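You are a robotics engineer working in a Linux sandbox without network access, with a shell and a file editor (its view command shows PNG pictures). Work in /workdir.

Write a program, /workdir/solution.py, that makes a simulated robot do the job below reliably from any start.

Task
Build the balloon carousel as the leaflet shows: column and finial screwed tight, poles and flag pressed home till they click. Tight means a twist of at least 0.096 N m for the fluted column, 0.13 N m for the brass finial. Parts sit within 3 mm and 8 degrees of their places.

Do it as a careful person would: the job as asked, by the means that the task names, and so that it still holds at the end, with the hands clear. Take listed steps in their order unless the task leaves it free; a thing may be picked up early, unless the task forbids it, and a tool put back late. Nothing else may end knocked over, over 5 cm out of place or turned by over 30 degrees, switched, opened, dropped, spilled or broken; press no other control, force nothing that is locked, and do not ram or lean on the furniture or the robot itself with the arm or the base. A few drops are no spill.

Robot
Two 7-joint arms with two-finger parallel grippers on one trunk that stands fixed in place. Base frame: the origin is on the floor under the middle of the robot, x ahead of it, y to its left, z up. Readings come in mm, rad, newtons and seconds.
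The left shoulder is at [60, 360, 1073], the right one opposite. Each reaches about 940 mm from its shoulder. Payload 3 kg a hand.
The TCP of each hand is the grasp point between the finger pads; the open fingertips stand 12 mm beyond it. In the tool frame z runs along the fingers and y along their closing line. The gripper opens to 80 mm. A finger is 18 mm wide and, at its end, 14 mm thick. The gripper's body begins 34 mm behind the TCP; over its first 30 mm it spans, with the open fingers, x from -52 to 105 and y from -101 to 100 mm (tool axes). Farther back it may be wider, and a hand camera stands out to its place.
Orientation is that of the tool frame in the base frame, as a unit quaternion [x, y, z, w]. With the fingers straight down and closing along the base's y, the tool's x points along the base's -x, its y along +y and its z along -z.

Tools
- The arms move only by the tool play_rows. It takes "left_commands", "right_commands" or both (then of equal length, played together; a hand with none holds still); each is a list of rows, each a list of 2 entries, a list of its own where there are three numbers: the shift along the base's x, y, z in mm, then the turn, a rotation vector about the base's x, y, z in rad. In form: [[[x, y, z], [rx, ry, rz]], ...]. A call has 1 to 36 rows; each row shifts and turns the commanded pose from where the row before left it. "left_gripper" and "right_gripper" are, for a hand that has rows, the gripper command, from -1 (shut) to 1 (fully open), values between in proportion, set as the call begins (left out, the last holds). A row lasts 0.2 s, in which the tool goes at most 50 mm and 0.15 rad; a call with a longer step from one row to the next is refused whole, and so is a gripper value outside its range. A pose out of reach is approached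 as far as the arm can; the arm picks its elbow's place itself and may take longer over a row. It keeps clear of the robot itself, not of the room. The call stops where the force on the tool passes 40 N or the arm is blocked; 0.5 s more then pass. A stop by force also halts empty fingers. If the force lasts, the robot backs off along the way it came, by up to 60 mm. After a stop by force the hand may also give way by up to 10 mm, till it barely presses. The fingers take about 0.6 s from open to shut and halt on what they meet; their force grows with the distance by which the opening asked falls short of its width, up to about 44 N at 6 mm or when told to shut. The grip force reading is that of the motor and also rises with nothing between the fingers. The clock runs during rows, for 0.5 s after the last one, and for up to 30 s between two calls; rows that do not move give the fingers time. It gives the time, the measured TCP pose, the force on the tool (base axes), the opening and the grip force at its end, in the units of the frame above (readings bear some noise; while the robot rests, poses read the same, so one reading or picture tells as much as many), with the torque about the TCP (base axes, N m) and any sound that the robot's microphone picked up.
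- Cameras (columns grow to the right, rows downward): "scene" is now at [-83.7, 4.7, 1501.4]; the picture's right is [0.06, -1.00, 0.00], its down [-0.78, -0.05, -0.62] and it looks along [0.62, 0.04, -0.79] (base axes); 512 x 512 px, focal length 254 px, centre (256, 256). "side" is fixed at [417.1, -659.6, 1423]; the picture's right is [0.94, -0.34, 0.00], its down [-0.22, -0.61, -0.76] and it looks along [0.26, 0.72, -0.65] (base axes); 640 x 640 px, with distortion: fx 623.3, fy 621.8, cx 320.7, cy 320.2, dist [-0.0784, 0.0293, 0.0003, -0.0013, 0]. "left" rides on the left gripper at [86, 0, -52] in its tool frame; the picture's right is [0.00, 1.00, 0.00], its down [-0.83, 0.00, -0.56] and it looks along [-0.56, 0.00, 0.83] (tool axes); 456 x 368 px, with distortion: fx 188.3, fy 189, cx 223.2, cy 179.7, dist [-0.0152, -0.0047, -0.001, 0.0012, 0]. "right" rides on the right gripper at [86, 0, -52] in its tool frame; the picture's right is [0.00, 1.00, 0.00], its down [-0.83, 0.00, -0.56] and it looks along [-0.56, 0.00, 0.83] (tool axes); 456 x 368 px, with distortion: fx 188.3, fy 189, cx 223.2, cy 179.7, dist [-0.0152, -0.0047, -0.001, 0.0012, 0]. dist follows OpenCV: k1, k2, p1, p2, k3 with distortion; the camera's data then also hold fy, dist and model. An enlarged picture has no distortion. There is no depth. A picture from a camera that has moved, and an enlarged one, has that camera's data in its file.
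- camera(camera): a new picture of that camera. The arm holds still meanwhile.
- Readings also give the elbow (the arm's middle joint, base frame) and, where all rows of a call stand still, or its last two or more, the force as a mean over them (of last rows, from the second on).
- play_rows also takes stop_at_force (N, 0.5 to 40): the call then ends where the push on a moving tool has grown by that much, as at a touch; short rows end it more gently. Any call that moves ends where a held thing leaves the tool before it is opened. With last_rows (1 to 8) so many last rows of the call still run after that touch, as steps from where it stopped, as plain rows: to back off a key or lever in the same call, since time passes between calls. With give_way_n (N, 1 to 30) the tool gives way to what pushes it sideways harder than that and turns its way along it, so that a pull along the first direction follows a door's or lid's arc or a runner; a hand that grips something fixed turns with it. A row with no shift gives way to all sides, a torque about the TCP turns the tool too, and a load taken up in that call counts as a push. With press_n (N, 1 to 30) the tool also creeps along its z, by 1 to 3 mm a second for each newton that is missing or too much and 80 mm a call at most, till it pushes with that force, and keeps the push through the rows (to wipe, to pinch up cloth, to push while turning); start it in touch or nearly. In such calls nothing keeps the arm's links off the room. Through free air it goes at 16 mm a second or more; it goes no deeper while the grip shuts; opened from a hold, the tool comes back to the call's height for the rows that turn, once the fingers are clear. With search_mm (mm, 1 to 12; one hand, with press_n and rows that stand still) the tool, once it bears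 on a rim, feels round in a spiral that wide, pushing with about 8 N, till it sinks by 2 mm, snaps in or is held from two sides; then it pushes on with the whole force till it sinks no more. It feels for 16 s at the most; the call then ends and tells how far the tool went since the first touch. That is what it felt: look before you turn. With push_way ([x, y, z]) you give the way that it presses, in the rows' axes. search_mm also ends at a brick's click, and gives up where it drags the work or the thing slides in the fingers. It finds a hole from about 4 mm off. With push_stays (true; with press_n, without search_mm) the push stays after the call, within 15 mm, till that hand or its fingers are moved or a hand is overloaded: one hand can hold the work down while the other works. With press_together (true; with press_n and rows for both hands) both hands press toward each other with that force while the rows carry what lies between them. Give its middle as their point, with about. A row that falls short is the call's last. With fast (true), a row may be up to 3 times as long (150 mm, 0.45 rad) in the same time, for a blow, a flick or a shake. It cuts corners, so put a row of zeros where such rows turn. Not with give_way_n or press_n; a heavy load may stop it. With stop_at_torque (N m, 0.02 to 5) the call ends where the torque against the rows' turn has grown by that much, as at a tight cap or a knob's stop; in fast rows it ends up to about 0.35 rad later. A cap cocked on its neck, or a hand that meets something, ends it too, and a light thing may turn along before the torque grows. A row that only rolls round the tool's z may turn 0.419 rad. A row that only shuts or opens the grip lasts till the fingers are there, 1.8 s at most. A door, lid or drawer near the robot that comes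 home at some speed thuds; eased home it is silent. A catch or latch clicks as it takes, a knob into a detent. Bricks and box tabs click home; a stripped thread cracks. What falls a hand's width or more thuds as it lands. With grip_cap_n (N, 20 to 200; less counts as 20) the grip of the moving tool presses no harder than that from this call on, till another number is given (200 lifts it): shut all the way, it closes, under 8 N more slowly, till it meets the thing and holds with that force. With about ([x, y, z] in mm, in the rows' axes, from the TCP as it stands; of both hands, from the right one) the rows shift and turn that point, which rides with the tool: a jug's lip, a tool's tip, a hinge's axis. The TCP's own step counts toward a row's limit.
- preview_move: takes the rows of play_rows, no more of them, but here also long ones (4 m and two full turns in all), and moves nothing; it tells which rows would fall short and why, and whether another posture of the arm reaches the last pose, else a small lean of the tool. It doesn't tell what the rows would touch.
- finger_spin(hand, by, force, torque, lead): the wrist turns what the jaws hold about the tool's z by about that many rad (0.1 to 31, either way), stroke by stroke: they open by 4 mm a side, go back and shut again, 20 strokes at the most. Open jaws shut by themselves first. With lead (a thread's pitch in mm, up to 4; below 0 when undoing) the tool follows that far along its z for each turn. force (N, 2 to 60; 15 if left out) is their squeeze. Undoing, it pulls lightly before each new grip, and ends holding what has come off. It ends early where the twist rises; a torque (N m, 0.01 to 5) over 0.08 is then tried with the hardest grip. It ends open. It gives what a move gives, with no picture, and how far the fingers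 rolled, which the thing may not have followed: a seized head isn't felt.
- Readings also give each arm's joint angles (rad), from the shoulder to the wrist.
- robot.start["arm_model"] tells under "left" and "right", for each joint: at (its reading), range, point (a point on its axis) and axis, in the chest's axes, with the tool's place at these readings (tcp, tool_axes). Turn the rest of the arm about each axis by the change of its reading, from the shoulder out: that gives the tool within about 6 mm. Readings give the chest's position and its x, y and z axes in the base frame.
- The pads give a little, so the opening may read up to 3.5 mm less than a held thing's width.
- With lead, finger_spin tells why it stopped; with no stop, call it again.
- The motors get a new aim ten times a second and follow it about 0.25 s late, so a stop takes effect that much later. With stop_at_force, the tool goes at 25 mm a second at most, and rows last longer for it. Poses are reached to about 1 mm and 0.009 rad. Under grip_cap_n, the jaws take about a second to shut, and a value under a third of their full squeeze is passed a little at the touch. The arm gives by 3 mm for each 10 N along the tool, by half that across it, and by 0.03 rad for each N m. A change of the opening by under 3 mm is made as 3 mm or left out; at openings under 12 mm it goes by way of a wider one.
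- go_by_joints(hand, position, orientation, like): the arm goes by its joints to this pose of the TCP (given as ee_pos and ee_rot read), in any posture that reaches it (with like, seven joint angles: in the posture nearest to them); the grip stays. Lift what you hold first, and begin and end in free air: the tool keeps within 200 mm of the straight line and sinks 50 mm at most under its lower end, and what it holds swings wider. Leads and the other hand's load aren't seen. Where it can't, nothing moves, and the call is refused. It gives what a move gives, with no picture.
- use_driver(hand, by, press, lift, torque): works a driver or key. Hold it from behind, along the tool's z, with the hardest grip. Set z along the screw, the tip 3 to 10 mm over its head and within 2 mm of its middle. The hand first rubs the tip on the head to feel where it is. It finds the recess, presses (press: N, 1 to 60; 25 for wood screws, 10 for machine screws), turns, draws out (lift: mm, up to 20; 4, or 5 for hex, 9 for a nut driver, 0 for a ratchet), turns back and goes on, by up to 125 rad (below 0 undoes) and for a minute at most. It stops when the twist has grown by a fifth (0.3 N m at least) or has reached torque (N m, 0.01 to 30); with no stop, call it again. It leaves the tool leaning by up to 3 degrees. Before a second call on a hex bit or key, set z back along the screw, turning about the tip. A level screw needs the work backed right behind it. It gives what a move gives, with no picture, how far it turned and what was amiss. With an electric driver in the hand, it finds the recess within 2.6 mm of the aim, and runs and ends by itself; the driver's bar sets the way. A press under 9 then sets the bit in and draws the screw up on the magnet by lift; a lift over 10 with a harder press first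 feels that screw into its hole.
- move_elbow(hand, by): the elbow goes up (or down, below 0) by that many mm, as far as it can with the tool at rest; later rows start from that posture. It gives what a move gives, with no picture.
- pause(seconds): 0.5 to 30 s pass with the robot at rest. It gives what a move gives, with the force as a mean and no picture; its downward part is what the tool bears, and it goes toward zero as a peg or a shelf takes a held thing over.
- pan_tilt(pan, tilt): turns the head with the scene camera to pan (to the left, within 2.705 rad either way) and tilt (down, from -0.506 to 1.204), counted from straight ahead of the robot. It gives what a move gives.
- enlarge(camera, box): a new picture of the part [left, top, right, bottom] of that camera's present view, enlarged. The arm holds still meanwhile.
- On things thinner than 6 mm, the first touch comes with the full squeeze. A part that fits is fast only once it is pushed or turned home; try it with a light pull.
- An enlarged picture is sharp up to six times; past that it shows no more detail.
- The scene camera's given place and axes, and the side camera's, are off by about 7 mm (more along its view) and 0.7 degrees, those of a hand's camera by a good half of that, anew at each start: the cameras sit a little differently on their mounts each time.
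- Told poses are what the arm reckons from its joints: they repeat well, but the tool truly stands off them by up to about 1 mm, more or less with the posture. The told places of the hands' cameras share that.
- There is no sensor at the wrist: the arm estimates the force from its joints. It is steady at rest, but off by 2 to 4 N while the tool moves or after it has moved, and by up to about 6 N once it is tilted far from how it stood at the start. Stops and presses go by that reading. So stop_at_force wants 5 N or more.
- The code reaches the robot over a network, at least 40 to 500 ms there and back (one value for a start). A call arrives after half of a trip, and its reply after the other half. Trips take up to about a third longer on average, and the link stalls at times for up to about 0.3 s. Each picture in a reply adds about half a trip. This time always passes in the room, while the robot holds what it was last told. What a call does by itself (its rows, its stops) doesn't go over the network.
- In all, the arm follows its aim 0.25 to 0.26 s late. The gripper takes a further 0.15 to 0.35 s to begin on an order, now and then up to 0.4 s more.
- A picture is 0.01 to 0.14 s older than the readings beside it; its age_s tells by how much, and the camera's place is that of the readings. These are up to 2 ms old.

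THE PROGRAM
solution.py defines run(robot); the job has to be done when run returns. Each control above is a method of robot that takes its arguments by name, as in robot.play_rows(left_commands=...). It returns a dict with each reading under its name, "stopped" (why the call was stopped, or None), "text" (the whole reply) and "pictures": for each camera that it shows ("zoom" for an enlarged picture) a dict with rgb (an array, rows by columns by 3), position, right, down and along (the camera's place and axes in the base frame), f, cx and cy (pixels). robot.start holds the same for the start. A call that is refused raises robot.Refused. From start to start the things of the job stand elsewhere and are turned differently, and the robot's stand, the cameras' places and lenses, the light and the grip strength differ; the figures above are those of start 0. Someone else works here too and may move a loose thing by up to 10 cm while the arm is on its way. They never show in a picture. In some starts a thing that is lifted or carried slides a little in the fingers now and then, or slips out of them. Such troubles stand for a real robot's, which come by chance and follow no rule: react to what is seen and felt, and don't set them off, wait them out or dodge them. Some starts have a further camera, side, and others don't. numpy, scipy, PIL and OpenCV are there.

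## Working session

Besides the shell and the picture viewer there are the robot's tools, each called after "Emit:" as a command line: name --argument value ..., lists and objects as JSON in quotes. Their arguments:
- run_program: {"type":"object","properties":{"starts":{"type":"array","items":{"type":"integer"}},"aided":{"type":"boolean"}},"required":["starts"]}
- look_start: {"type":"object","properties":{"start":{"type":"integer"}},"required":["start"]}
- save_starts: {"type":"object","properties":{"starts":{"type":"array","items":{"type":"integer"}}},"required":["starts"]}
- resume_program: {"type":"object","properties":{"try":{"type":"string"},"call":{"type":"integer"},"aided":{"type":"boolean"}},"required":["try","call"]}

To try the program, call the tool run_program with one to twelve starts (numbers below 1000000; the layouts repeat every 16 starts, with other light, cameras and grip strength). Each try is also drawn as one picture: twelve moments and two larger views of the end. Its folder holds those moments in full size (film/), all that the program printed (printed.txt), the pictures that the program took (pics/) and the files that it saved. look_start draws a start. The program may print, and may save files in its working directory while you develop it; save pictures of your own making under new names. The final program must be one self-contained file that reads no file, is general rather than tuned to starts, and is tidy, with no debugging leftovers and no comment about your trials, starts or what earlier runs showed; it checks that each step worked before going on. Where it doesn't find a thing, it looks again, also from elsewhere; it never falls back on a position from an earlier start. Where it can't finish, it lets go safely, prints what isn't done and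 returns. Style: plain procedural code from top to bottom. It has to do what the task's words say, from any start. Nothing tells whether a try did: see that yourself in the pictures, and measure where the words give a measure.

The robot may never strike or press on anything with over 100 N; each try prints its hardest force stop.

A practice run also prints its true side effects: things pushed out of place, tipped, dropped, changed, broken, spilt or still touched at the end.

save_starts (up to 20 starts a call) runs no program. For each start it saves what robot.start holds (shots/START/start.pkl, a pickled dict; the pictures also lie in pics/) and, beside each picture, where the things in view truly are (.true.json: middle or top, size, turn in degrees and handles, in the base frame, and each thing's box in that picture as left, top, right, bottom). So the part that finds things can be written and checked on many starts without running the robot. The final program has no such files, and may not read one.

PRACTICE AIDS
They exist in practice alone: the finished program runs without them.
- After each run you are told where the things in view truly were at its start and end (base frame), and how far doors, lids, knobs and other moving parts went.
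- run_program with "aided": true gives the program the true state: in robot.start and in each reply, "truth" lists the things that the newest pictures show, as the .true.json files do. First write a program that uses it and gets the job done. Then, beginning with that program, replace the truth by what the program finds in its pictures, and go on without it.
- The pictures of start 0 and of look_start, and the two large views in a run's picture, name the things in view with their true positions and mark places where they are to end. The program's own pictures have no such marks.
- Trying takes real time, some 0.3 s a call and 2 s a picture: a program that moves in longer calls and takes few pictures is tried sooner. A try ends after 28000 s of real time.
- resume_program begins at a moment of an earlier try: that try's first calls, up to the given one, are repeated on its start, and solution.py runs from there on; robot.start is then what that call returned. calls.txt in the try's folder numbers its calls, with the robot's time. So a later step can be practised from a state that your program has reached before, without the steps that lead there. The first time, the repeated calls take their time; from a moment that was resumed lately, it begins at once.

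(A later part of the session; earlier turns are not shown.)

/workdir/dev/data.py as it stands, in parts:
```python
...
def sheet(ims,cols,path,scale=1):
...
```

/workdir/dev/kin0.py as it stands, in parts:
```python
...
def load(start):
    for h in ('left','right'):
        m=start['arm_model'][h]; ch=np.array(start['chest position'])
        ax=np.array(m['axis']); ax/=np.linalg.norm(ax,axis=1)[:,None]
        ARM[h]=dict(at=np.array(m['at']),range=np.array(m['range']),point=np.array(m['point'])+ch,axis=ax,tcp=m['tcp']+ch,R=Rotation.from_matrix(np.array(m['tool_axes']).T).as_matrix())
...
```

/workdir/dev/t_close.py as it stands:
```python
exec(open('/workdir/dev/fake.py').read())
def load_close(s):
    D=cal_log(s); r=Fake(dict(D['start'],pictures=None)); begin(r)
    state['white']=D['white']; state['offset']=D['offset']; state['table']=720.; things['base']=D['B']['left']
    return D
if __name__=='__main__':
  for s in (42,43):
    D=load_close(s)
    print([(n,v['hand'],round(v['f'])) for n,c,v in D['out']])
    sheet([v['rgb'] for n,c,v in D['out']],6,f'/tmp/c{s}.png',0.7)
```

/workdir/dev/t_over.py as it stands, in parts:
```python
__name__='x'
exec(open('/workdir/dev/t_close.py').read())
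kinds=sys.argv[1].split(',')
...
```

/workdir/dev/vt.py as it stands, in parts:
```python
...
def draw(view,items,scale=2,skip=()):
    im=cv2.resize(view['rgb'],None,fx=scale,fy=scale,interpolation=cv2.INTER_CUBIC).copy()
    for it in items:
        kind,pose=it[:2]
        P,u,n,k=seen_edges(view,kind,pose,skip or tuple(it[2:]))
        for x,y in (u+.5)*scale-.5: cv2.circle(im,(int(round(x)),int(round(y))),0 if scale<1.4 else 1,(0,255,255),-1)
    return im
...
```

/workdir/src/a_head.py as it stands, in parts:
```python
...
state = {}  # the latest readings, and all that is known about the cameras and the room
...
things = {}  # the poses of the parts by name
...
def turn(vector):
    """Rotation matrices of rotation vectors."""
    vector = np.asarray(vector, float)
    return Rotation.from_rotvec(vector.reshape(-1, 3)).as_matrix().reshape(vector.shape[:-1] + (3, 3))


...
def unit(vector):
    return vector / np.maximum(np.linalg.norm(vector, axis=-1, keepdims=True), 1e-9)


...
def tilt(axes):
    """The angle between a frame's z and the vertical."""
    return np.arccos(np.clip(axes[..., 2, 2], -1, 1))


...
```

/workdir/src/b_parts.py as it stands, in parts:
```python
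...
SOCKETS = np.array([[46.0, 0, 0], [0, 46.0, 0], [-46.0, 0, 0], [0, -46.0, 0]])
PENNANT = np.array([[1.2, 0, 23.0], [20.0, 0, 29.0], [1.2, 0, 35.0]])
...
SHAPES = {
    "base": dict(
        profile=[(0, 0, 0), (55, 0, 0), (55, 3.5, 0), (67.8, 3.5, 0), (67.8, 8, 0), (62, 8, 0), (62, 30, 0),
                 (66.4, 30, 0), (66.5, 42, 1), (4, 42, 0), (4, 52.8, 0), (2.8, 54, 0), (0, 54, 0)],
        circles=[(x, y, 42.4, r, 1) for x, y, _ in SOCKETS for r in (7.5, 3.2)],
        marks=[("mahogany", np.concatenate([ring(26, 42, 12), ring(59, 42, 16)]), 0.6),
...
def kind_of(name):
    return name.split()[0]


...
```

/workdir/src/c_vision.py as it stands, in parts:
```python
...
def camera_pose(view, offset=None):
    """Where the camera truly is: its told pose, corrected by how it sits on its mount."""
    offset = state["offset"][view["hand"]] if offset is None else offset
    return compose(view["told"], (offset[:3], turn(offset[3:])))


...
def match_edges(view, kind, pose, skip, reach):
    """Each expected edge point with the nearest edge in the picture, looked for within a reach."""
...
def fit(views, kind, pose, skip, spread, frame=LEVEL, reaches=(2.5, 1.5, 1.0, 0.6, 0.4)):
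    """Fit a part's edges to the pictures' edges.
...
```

View /tmp/o.png

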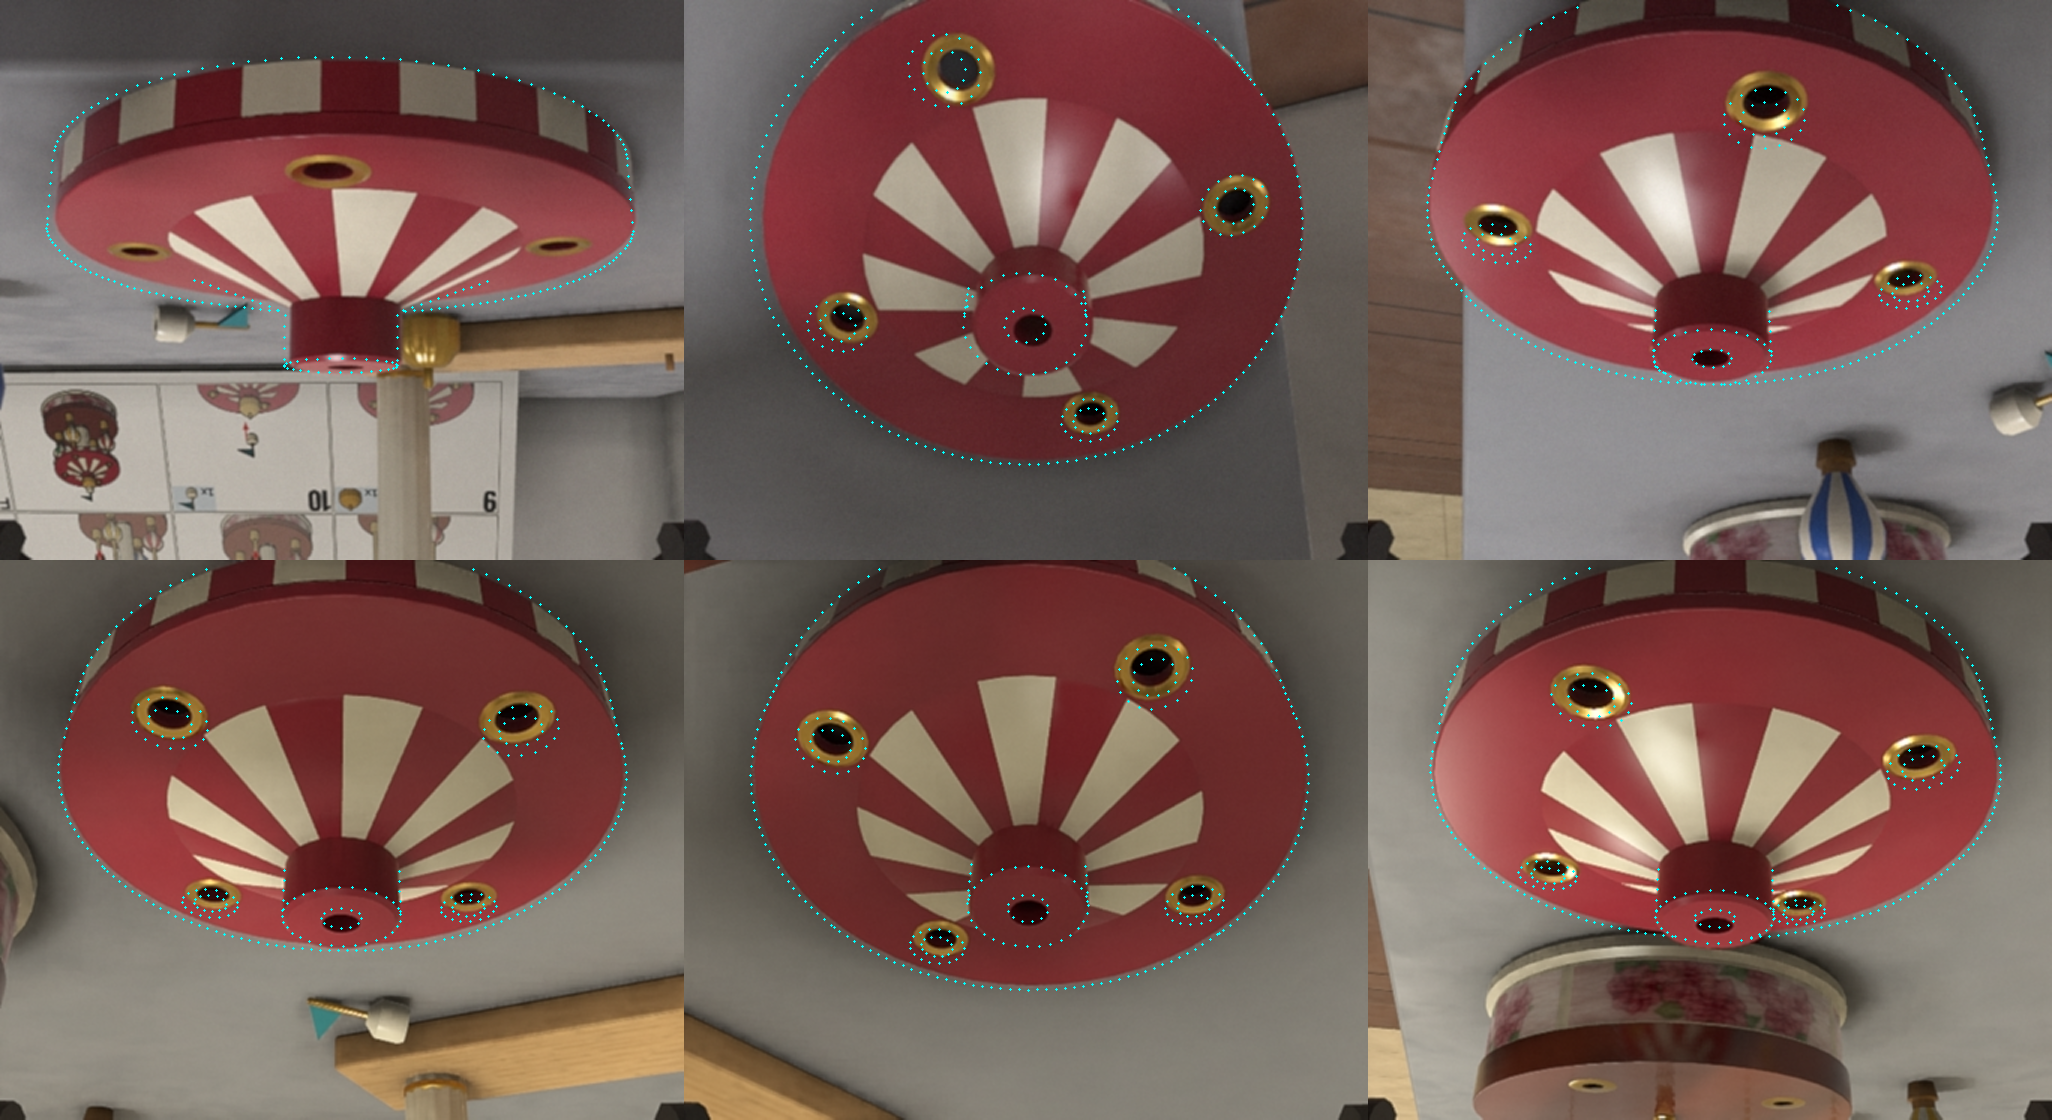

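```bash
cd /workdir && cat > dev/t_shapefit.py <<'EOF'
__name__='x'
exec(open('/workdir/dev/t_close.py').read())
k=sys.argv[1]
exec(open('/workdir/dev/shape_init.py').read())
G=[]; P0=pickle.load(open(f'/tmp/P_{k}.pkl','rb'))
for s in (42,43):
    D=load_close(s); groups={}
    for n,c,v in D['out']: groups.setdefault(n,(c,[]))[1].append(v)
    for n,(c,vs) in groups.items():
        if kind_of(n)==k: G.append(dict(s=s,n=n,vs=vs,p=P0[s,n],off=D['offset'],white=D['white'],base=things['base']))
prof=np.array(SHAPES[k]['profile'],float); circ=np.array(SHAPES[k]['circles'],float).reshape(-1,5)
keys=sorted({(z,r,np.hypot(x,y).round()) for x,y,z,r,_ in circ}); cl=np.array([keys.index((z,r,np.hypot(x,y).round())) for x,y,z,r,_ in circ],int)
NP=len(prof); NC=len(keys); NS=2*NP+3*NC+6
S=np.zeros(NS)
for reach in (2.5,2,1.5,1.2,1,.8,.7,.6,.6):
    rows=[];rhs=[]
    N=NS+6*len(G)
    for gi,g in enumerate(G):
        state['offset']=g['off']; state['white']=g['white']; things['base']=g['base']
        for v in g['vs']:
            m=match_edges(v,k,g['p'],[g['n']],reach)
            L=(m['points']-g['p'][0])@g['p'][1]; r=np.hypot(L[:,0],L[:,1]); q=np.stack([r,L[:,2]],1)
            eye,cam=camera_pose(v); seen=(m['points']-eye)@cam; nn=m['normals']
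            pull=np.column_stack([nn,-(nn*seen[:,:2]).sum(1)/seen[:,2]])@cam.T; pl=pull@g['p'][1]
            out=unit(L*[1,1,0]); J=np.zeros((len(L),N))
            a,b=prof[:-1,:2],prof[1:,:2]; t=np.clip((((q[:,None]-a)*(b-a)).sum(-1))/np.maximum(((b-a)**2).sum(-1),1e-9),0,1)
            d=np.linalg.norm(a+t[...,None]*(b-a)-q[:,None],axis=-1); sg=d.argmin(1); tt=t[np.arange(len(L)),sg]
            for i in range(len(L)):
                done=False
                for ci,(x,y,z,rr,_) in enumerate(circ):
                    if abs(L[i,2]-z)<1e-3 and abs(np.hypot(L[i,0]-x,L[i,1]-y)-rr)<1e-3:
                        o=unit(np.array([L[i,0]-x,L[i,1]-y,0])); j=2*NP+3*cl[ci]
                        J[i,j]=pl[i]@o; J[i,j+1]=pl[i,2]; J[i,j+2]=pl[i]@unit(np.array([x,y,0.])); done=True
                if done: continue
                if d[i].min()>1e-2:
                    if k=='flag':
                        for e in (0,1):
                            u=np.clip((L[i]-PENNANT[e])@(PENNANT[e+1]-PENNANT[e])/np.sum((PENNANT[e+1]-PENNANT[e])**2),0,1)
                            if np.linalg.norm(PENNANT[e]+u*(PENNANT[e+1]-PENNANT[e])-L[i])<1e-3:
                                j=NS-6+2*e; J[i,j:j+2]=(1-u)*pl[i,[0,2]]; J[i,j+2:j+4]=u*pl[i,[0,2]]
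                    continue
                for j,w in ((sg[i],1-tt[i]),(sg[i]+1,tt[i])): J[i,2*j]+=w*pl[i]@out[i]; J[i,2*j+1]+=w*pl[i,2]
            J[:,NS+6*gi:NS+6*gi+6]=np.concatenate([pull,np.cross(m['points']-g['p'][0],pull)],1)
            w=np.sqrt(m['sure']/(1+m['miss']**2/((0.45*reach)**2+m['grain']**2))**2)/m['grain']*np.sqrt(40/len(L))
            rows.append(J*w[:,None]); rhs.append(m['miss']*w)
    J=np.concatenate(rows); y=np.concatenate(rhs)
    pr=np.r_[np.full(NS,1/0.7),np.tile([.3,.3,30,1e3,1e3,3] if k!='flag' else [.3,.3,.3,3,3,3],len(G))]
    pr[:2*NP][np.repeat(prof[:,0]==0,2)]=100; pr[1:2*NP:2][prof[:,1]==0]=100
    if k=='flag': pr[NS-6]=pr[NS-2]=100
    H=J.T@J+np.diag(pr**2); b=J.T@y; b[:NS]-=pr[:NS]**2*S*0.5
    d=np.linalg.solve(H,b); S+=d[:NS]; sd=np.sqrt(np.diag(np.linalg.inv(H)))
    prof[:,:2]+=d[:2*NP].reshape(-1,2); prof[:,1]=np.maximum.accumulate(prof[:,1]); prof[-1,1]=prof[-2,1]
    for ci in range(len(circ)):
        j=2*NP+3*cl[ci]; circ[ci,3]+=d[j]; circ[ci,2]+=d[j+1]; circ[ci,:2]+=unit(circ[ci,:2])*d[j+2]
    if k=='flag': PENNANT[:,[0,2]]+=d[NS-6:NS].reshape(3,2)
    SHAPES[k]['profile']=[tuple(p) for p in prof]; SHAPES[k]['circles']=[tuple(c) for c in circ]
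    for gi,g in enumerate(G):
        e=d[NS+6*gi:NS+6*gi+6]; g['p']=(g['p'][0]+e[:3],turn(e[3:])@g['p'][1])
print(np.column_stack([prof,sd[:2*NP].reshape(-1,2)])); print(circ[np.unique(cl,return_index=True)[1]] if len(circ) else ''); 
if k=='flag': print(PENNANT)
ims=[]
for g in G:
    state['offset']=g['off']; state['white']=g['white']; things['base']=g['base']
    p,sup=fit(g['vs'],k,g['p'],[g['n']],[3,3,3,.1,.1,.1]); print(g['s'],g['n'],g['p'][0],p[0]-g['p'][0],np.degrees(tilt(p[1])).round(1),round(sup,2))
    ims+=[draw(v,[(k,g['p'],g['n'])],1.5) for v in g['vs']]
sheet([ims[int(i)] for i in sys.argv[2].split(',')],3,'/tmp/o.png',0.8)
EOF
cat > dev/shape_init.py <<'EOF'
SHAPES['canopy']['profile']=[(0,0,0),(59.5,0,0),(59.5,10,1),(59.6,14,1),(38,14,1),(11.8,27,1),(11.8,38,1),(0,38,0)]
SHAPES['canopy']['circles']=[(x,y,14.4,r,1) for x,y,_ in SOCKETS for r in (6.9,3.8)]+[(0,0,38,3.6,1)]
SHAPES['balloon']['profile']=[(0,0,0),(6.3,0,0),(7.5,8,1),(5.5,8,0),(5.5,13,1),(10,20,0),(13.5,27,0),(15.5,34,0),(14.5,41,0),(10.5,47,0),(3.6,50,0),(0,50,0)]
SHAPES['finial']['profile']=[(0,0,0),(10,0,0),(12.4,3,0),(12.4,12,0),(11.3,16,0),(9,19,0),(5,21,0),(2,21,0),(2,28,0),(1.2,29,0),(0,29,0)]
SHAPES['flag']['profile']=[(0,0,0),(6.3,0,1),(7,10,1),(2.5,14.5,0),(1.2,14.5,0),(1.2,36,0),(0,36,0)]
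EOF
python3 dev/t_shapefit.py canopy 0,1,2,4,5,7
```

```text
[[ 0.    0.    0.    0.7   0.7 ]
 [59.85  1.13  0.    0.08  0.16]
 [59.51 12.32  1.    0.13  0.25]
 [59.63 12.63  1.    0.04  0.05]
 [38.   13.03  1.    0.05  0.08]
 [11.6  26.    1.    0.14  0.19]
 [11.91 37.94  1.    0.09  0.11]
 [ 0.   37.94  0.    0.7   0.7 ]]
[[45.82  0.   12.97  3.75  1.  ]
 [45.89  0.   12.93  7.01  1.  ]
 [ 0.    0.   38.97  3.55  1.  ]]
42 canopy 1 [575.28 174.7  719.64] [ 0.02 -0.01 -0.08] 0.2 0.68
43 canopy 1 [601.71 178.68 720.37] [-0.01 -0.01  0.05] 0.1 0.81
```

View /tmp/o.png

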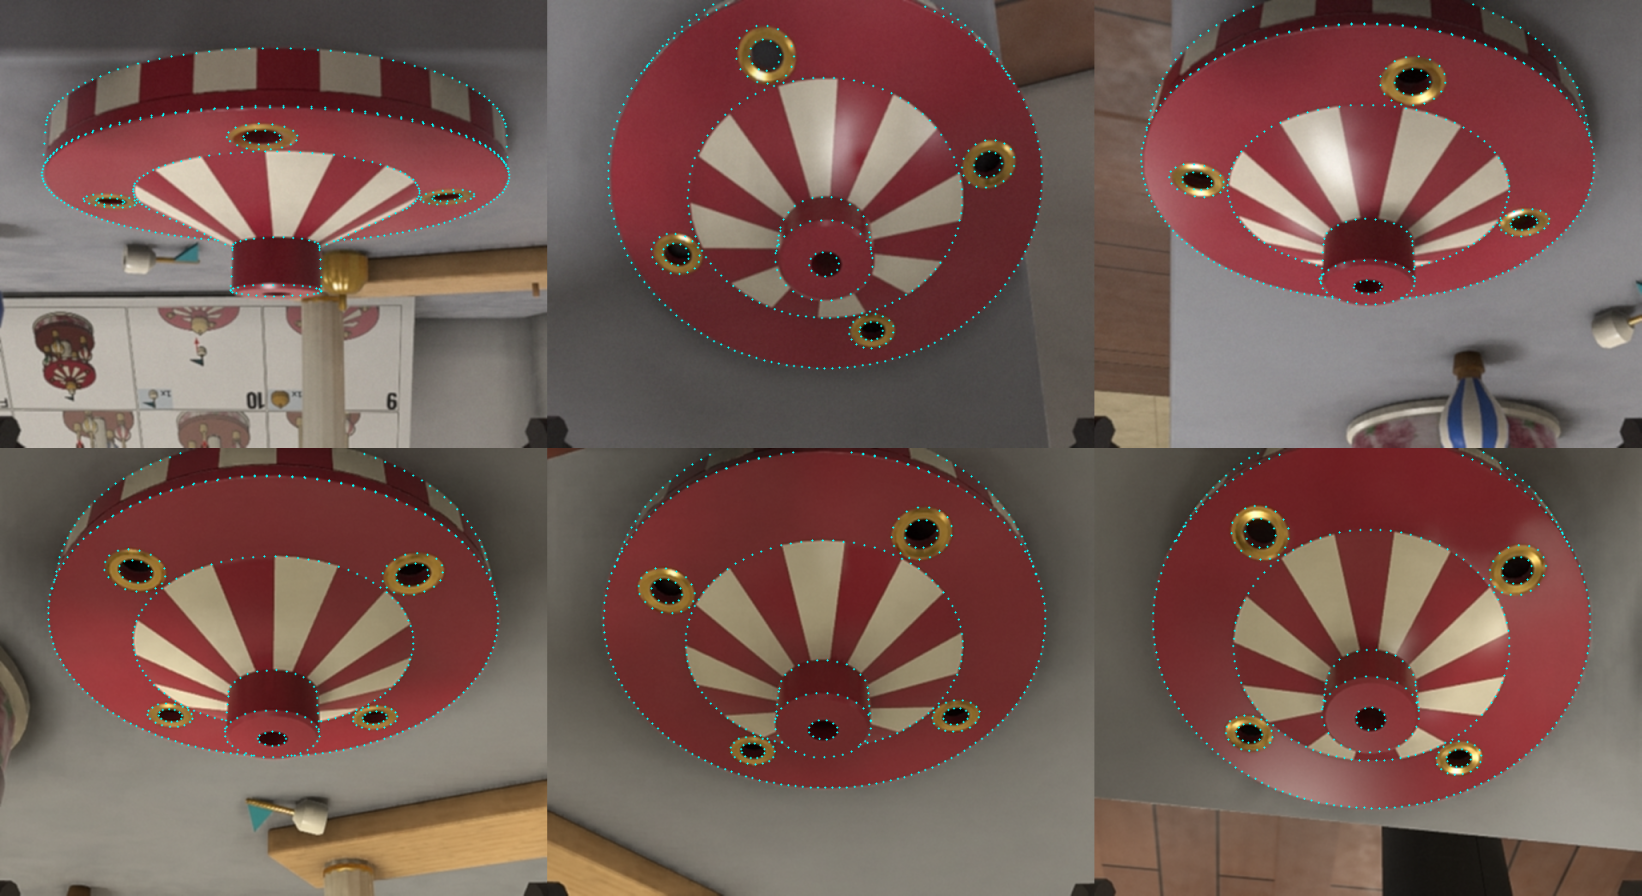

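```bash
cd /workdir && export OMP_NUM_THREADS=1; sed -i 's#^kinds=#exec(open("/workdir/dev/shape_init.py").read())\nkinds=#' dev/t_over.py; python3 dev/t_over.py balloon 6 >/dev/null; python3 dev/t_shapefit.py balloon 0,1,3,4,6,8; cp /tmp/o.png /tmp/o1.png;  python3 dev/t_over.py finial 6; python3 dev/t_shapefit.py finial 0,2,3,4,5,7;  cp /tmp/o.png /tmp/o2.png; python3 dev/t_over.py flag 6; python3 dev/t_shapefit.py flag 0,1,2,4,5,7; cp /tmp/o.png /tmp/o3.png; python3 -c "
import cv2,numpy as np
cv2.imwrite('/tmp/o.png',cv2.resize(np.concatenate([cv2.imread(f'/tmp/o{i}.png') for i in (1,2,3)]),None,fx=.7,fy=.7,interpolation=cv2.INTER_AREA))"
```

```text
[[ 0.   -0.    0.    0.7   0.7 ]
 [ 6.1  -0.    0.    0.08  0.14]
 [ 7.68  7.92  1.    0.03  0.08]
 [ 5.49  8.    0.    0.11  0.7 ]
 [ 5.6  12.79  1.    0.1   0.13]
 [ 9.31 19.87  0.    0.32  0.55]
 [13.47 26.65  0.    0.13  0.29]
 [15.13 33.27  0.    0.04  0.28]
 [14.56 40.44  0.    0.07  0.23]
 [11.39 46.3   0.    0.11  0.09]
 [ 3.35 49.5   0.    0.54  0.19]
 [-0.   49.5   0.    0.7   0.7 ]]
[[ 0.    0.    0.    4.2  -1.  ]
 [ 0.    0.   49.66  3.38  1.  ]]
42 balloon 7 [ 554.23 -365.72  719.91] [-0.01  0.05 -0.11] 0.0 0.72
42 balloon 8 [659.13  48.76 720.  ] [-0.2   0.04  0.03] 0.2 0.88
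42 balloon 9 [ 760.93 -343.6   719.84] [ 0.1   0.01 -0.27] 0.7 0.82
42 balloon 10 [ 677.54 -354.61  719.92] [ 0.21  0.04 -0.31] 0.5 0.85
43 balloon 8 [ 679.39 -108.72  720.07] [-0.8   0.07  0.26] 0.9 0.82
43 balloon 9 [770.35 -46.16 719.98] [-0.32  0.05  0.26] 0.3 0.73
43 balloon 10 [ 754.27 -127.08  720.05] [-2.04  0.63  0.21] 3.5 0.6
42 finial 11 [716.05 206.92 719.97] [ 0.05  1.92 -0.03] 0.0 0.51
43 finial 11 [752.59 405.67 720.08] [-0.42  0.67  0.08] 0.0 0.5
[[ 0.   -0.    0.    0.7   0.7 ]
 [ 9.15  0.91  0.    0.4   0.3 ]
 [12.02  3.61  0.    0.05  0.11]
 [12.39 13.11  0.    0.04  0.21]
 [11.37 16.05  0.    0.19  0.33]
 [ 8.8  19.64  0.    0.28  0.32]
 [ 6.29 21.57  0.    0.48  0.3 ]
 [ 1.96 21.66  0.    0.07  0.7 ]
 [ 1.99 28.16  0.    0.07  0.35]
 [ 1.42 29.57  0.    0.19  0.19]
 [-0.   29.57  0.    0.7   0.7 ]]
[[ 0.   0.   0.   3.6 -1. ]]
42 finial 11 [716.03 206.77 719.59] [ 0.28 -0.87  0.04] 2.5 0.48
43 finial 11 [752.47 405.51 720.51] [-0.09 -0.19 -0.01] 1.0 0.69
42 flag 12 [693.94 103.88 726.94] [ 5.75 -1.9   6.88] 90.2 0.67
43 flag 12 [728.17 200.08 729.66] [-7.05  1.57  7.11] 101.4 0.67
[[-0.    0.    0.    0.7   0.7 ]
 [ 6.35  0.24  1.    0.04  0.24]
 [ 6.92 10.16  1.    0.04  0.24]
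 [ 2.77 14.44  0.    0.23  0.29]
 [ 1.26 14.91  0.    0.05  0.4 ]
 [ 1.02 35.78  0.    0.05  0.27]
 [-0.   35.78  0.    0.7   0.7 ]]
[[ 0.    0.   -0.02  3.3  -1.  ]]
[[ 1.2   0.   23.04]
 [20.02  0.   29.  ]
 [ 1.2   0.   35.08]]
42 flag 12 [693.87 103.82 726.93] [ 0.02  0.   -0.02] 90.1 0.69
43 flag 12 [728.23 200.19 729.72] [-0.04 -0.01  0.  ] 101.2 0.68
```

View /tmp/o.png

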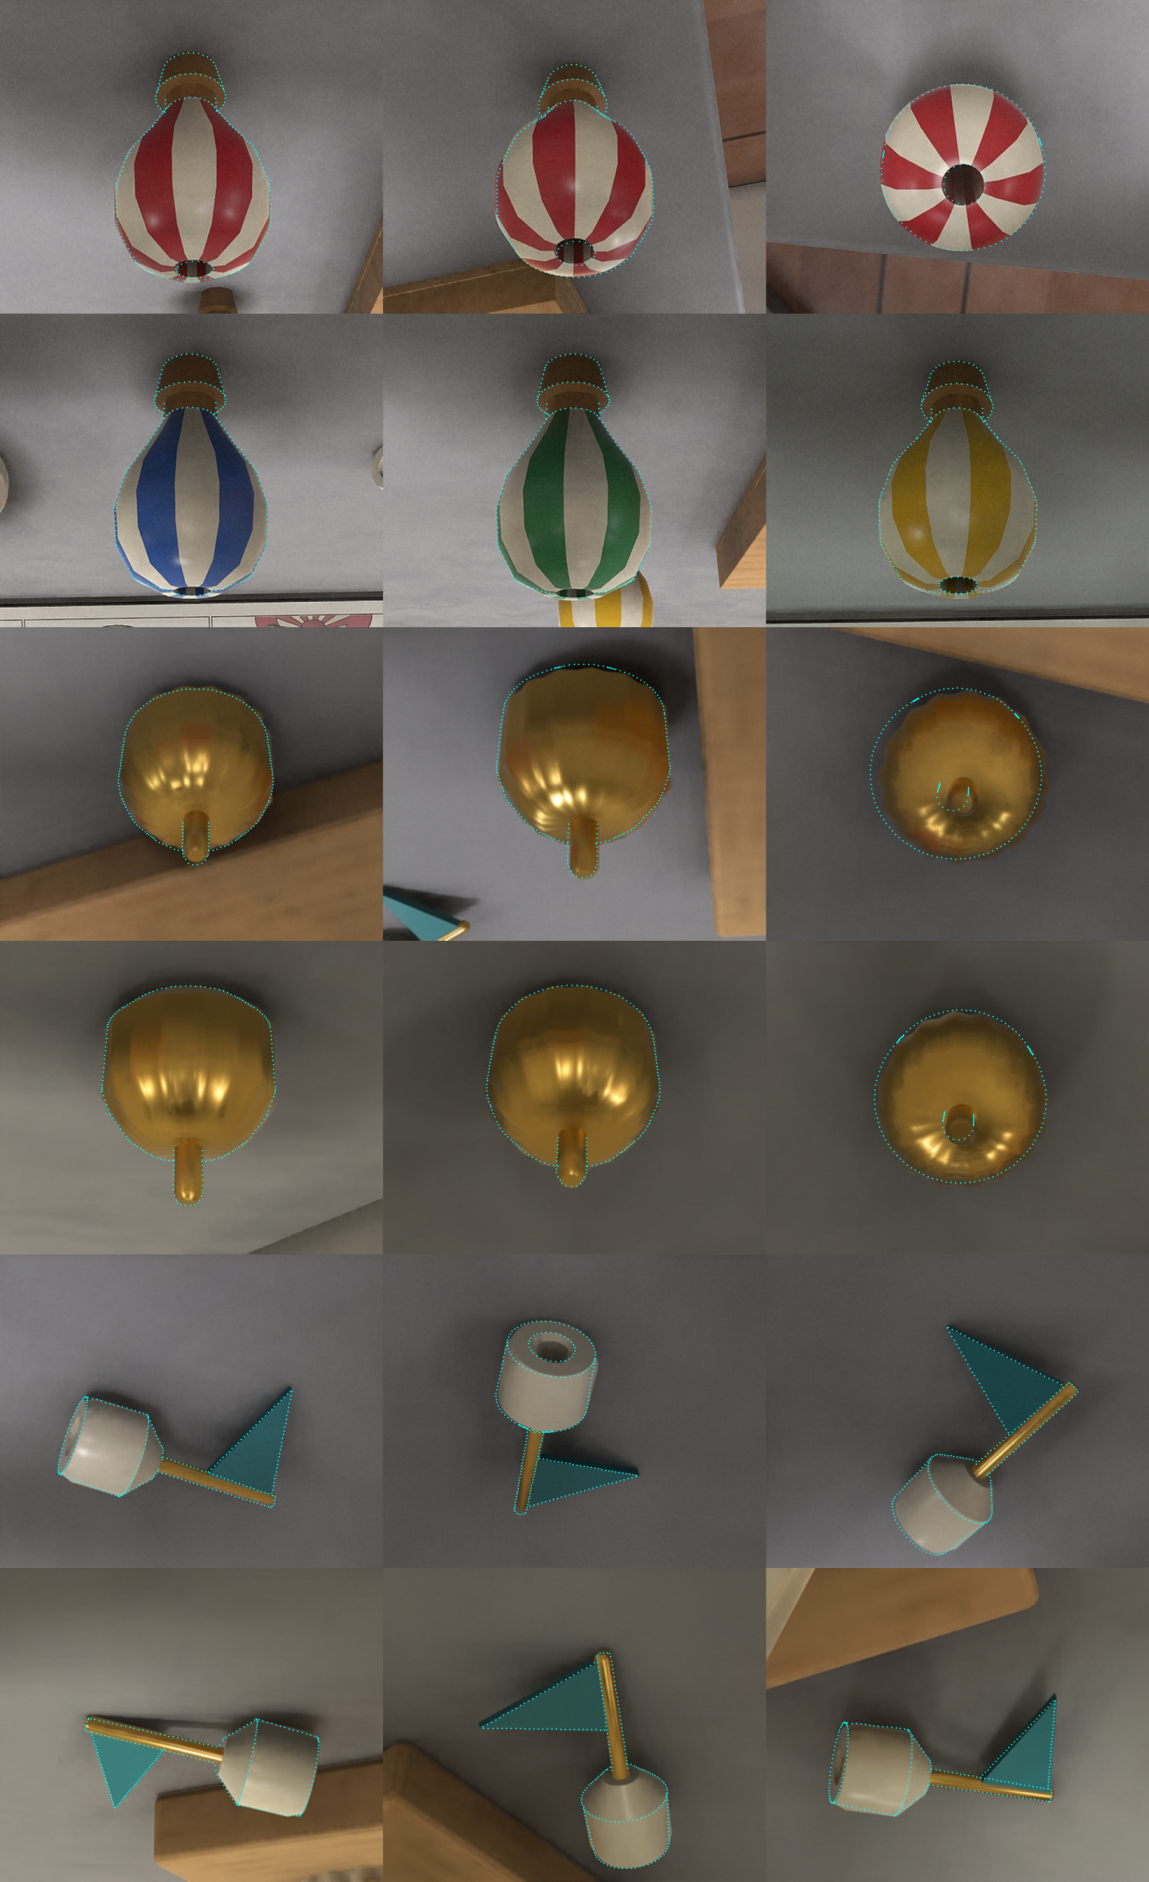

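```bash
cd /workdir && export OMP_NUM_THREADS=1; python3 dev/t_over.py pole 6; python3 dev/t_shapefit.py pole 0,1,3; cp /tmp/o.png /tmp/o1.png;  python3 dev/t_over.py column 6; python3 dev/t_shapefit.py column 0,1,3;  cp /tmp/o.png /tmp/o2.png; python3 -c "
import cv2,numpy as np,pickle
cv2.imwrite('/tmp/o.png',np.concatenate([cv2.imread(f'/tmp/o{i}.png') for i in (1,2)]))
print(pickle.load(open('/tmp/P_flag.pkl','rb')))"
```

```text
42 pole 3 [ 595.13 -214.44  727.01] [ 1.12 -0.45  0.01] 0.0 0.68
43 pole 3 [ 613.47 -235.97  727.  ] [-0.52  0.02  0.  ] 0.0 0.62
[[  0.    -0.     0.     0.7    0.7 ]
 [  1.79   0.12   0.     0.5    0.64]
 [  2.65   1.75   0.     0.42   0.63]
 [  3.    11.     0.     0.7    0.7 ]
 [  5.91  11.07   0.     0.18   0.36]
 [  6.09  12.14   0.     0.1    0.67]
 [  6.4   27.72   0.     0.09   0.38]
 [  4.77  30.49   0.     0.43   0.62]
 [  2.75  31.     0.     0.04   0.7 ]
 [  2.9  118.47   0.     0.04   0.25]
 [  1.15 121.28   0.     0.31   0.29]
 [ -0.   121.28   0.     0.7    0.7 ]]

42 pole 3 [ 595.12 -214.47  726.92] [ 0.02 -0.02 -0.17] 0.1 0.79
43 pole 3 [ 613.24 -235.86  727.05] [-0.04 -0.06 -0.05] 0.3 0.68
42 column 2 [770.23 199.17 733.99] [-0.77  0.15 -0.01] 0.0 0.51
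43 column 2 [772.94 213.6  734.  ] [-1.06  0.59 -0.  ] 0.0 0.57
[[  0.    -0.     0.     0.7    0.7 ]
 [ 11.13   0.1    0.     0.3    0.44]
 [ 11.96   3.2    0.     0.13   0.62]
 [ 11.72   3.54   1.     0.28   0.39]
 [ 12.32   5.8    1.     0.11   0.22]
 [ 11.97   5.83   0.     0.07   0.7 ]
 [ 11.86  96.5    0.     0.07   0.7 ]
 [ 12.3   96.5    1.     0.12   0.17]
 [ 12.4   98.55   1.     0.08   0.13]
 [ 11.69  98.99   0.     0.47   0.7 ]
 [ 11.71 100.92   0.     0.14   0.19]
 [  2.67 101.07   1.     0.08   0.24]
 [  2.56 138.04   0.     0.08   0.57]
 [  1.99 138.94   0.     0.57   0.43]
 [  0.   138.94   0.     0.7    0.7 ]]

42 column 2 [769.93 199.56 733.9 ] [ 0.07 -0.03 -0.72] 0.1 0.68
43 column 2 [772.92 213.55 734.08] [-0.02 -0.14  0.06] 0.2 0.69
{(42, 'flag 12'): (array([693.93876202, 103.88110555, 726.93619326]), array([[-0.87080793, -0.23109606,  0.43392183],
       [ 0.41851663,  0.11463705,  0.90094516],
       [-0.25794839,  0.96615369, -0.00310931]])), (43, 'flag 12'): (array([728.16839986, 200.08124297, 729.66275597]), array([[ 0.93853894, -0.32251724, -0.12299308],
       [-0.17859193, -0.14880342, -0.97260602],
       [ 0.29538041,  0.93479419, -0.19725678]]))}
```

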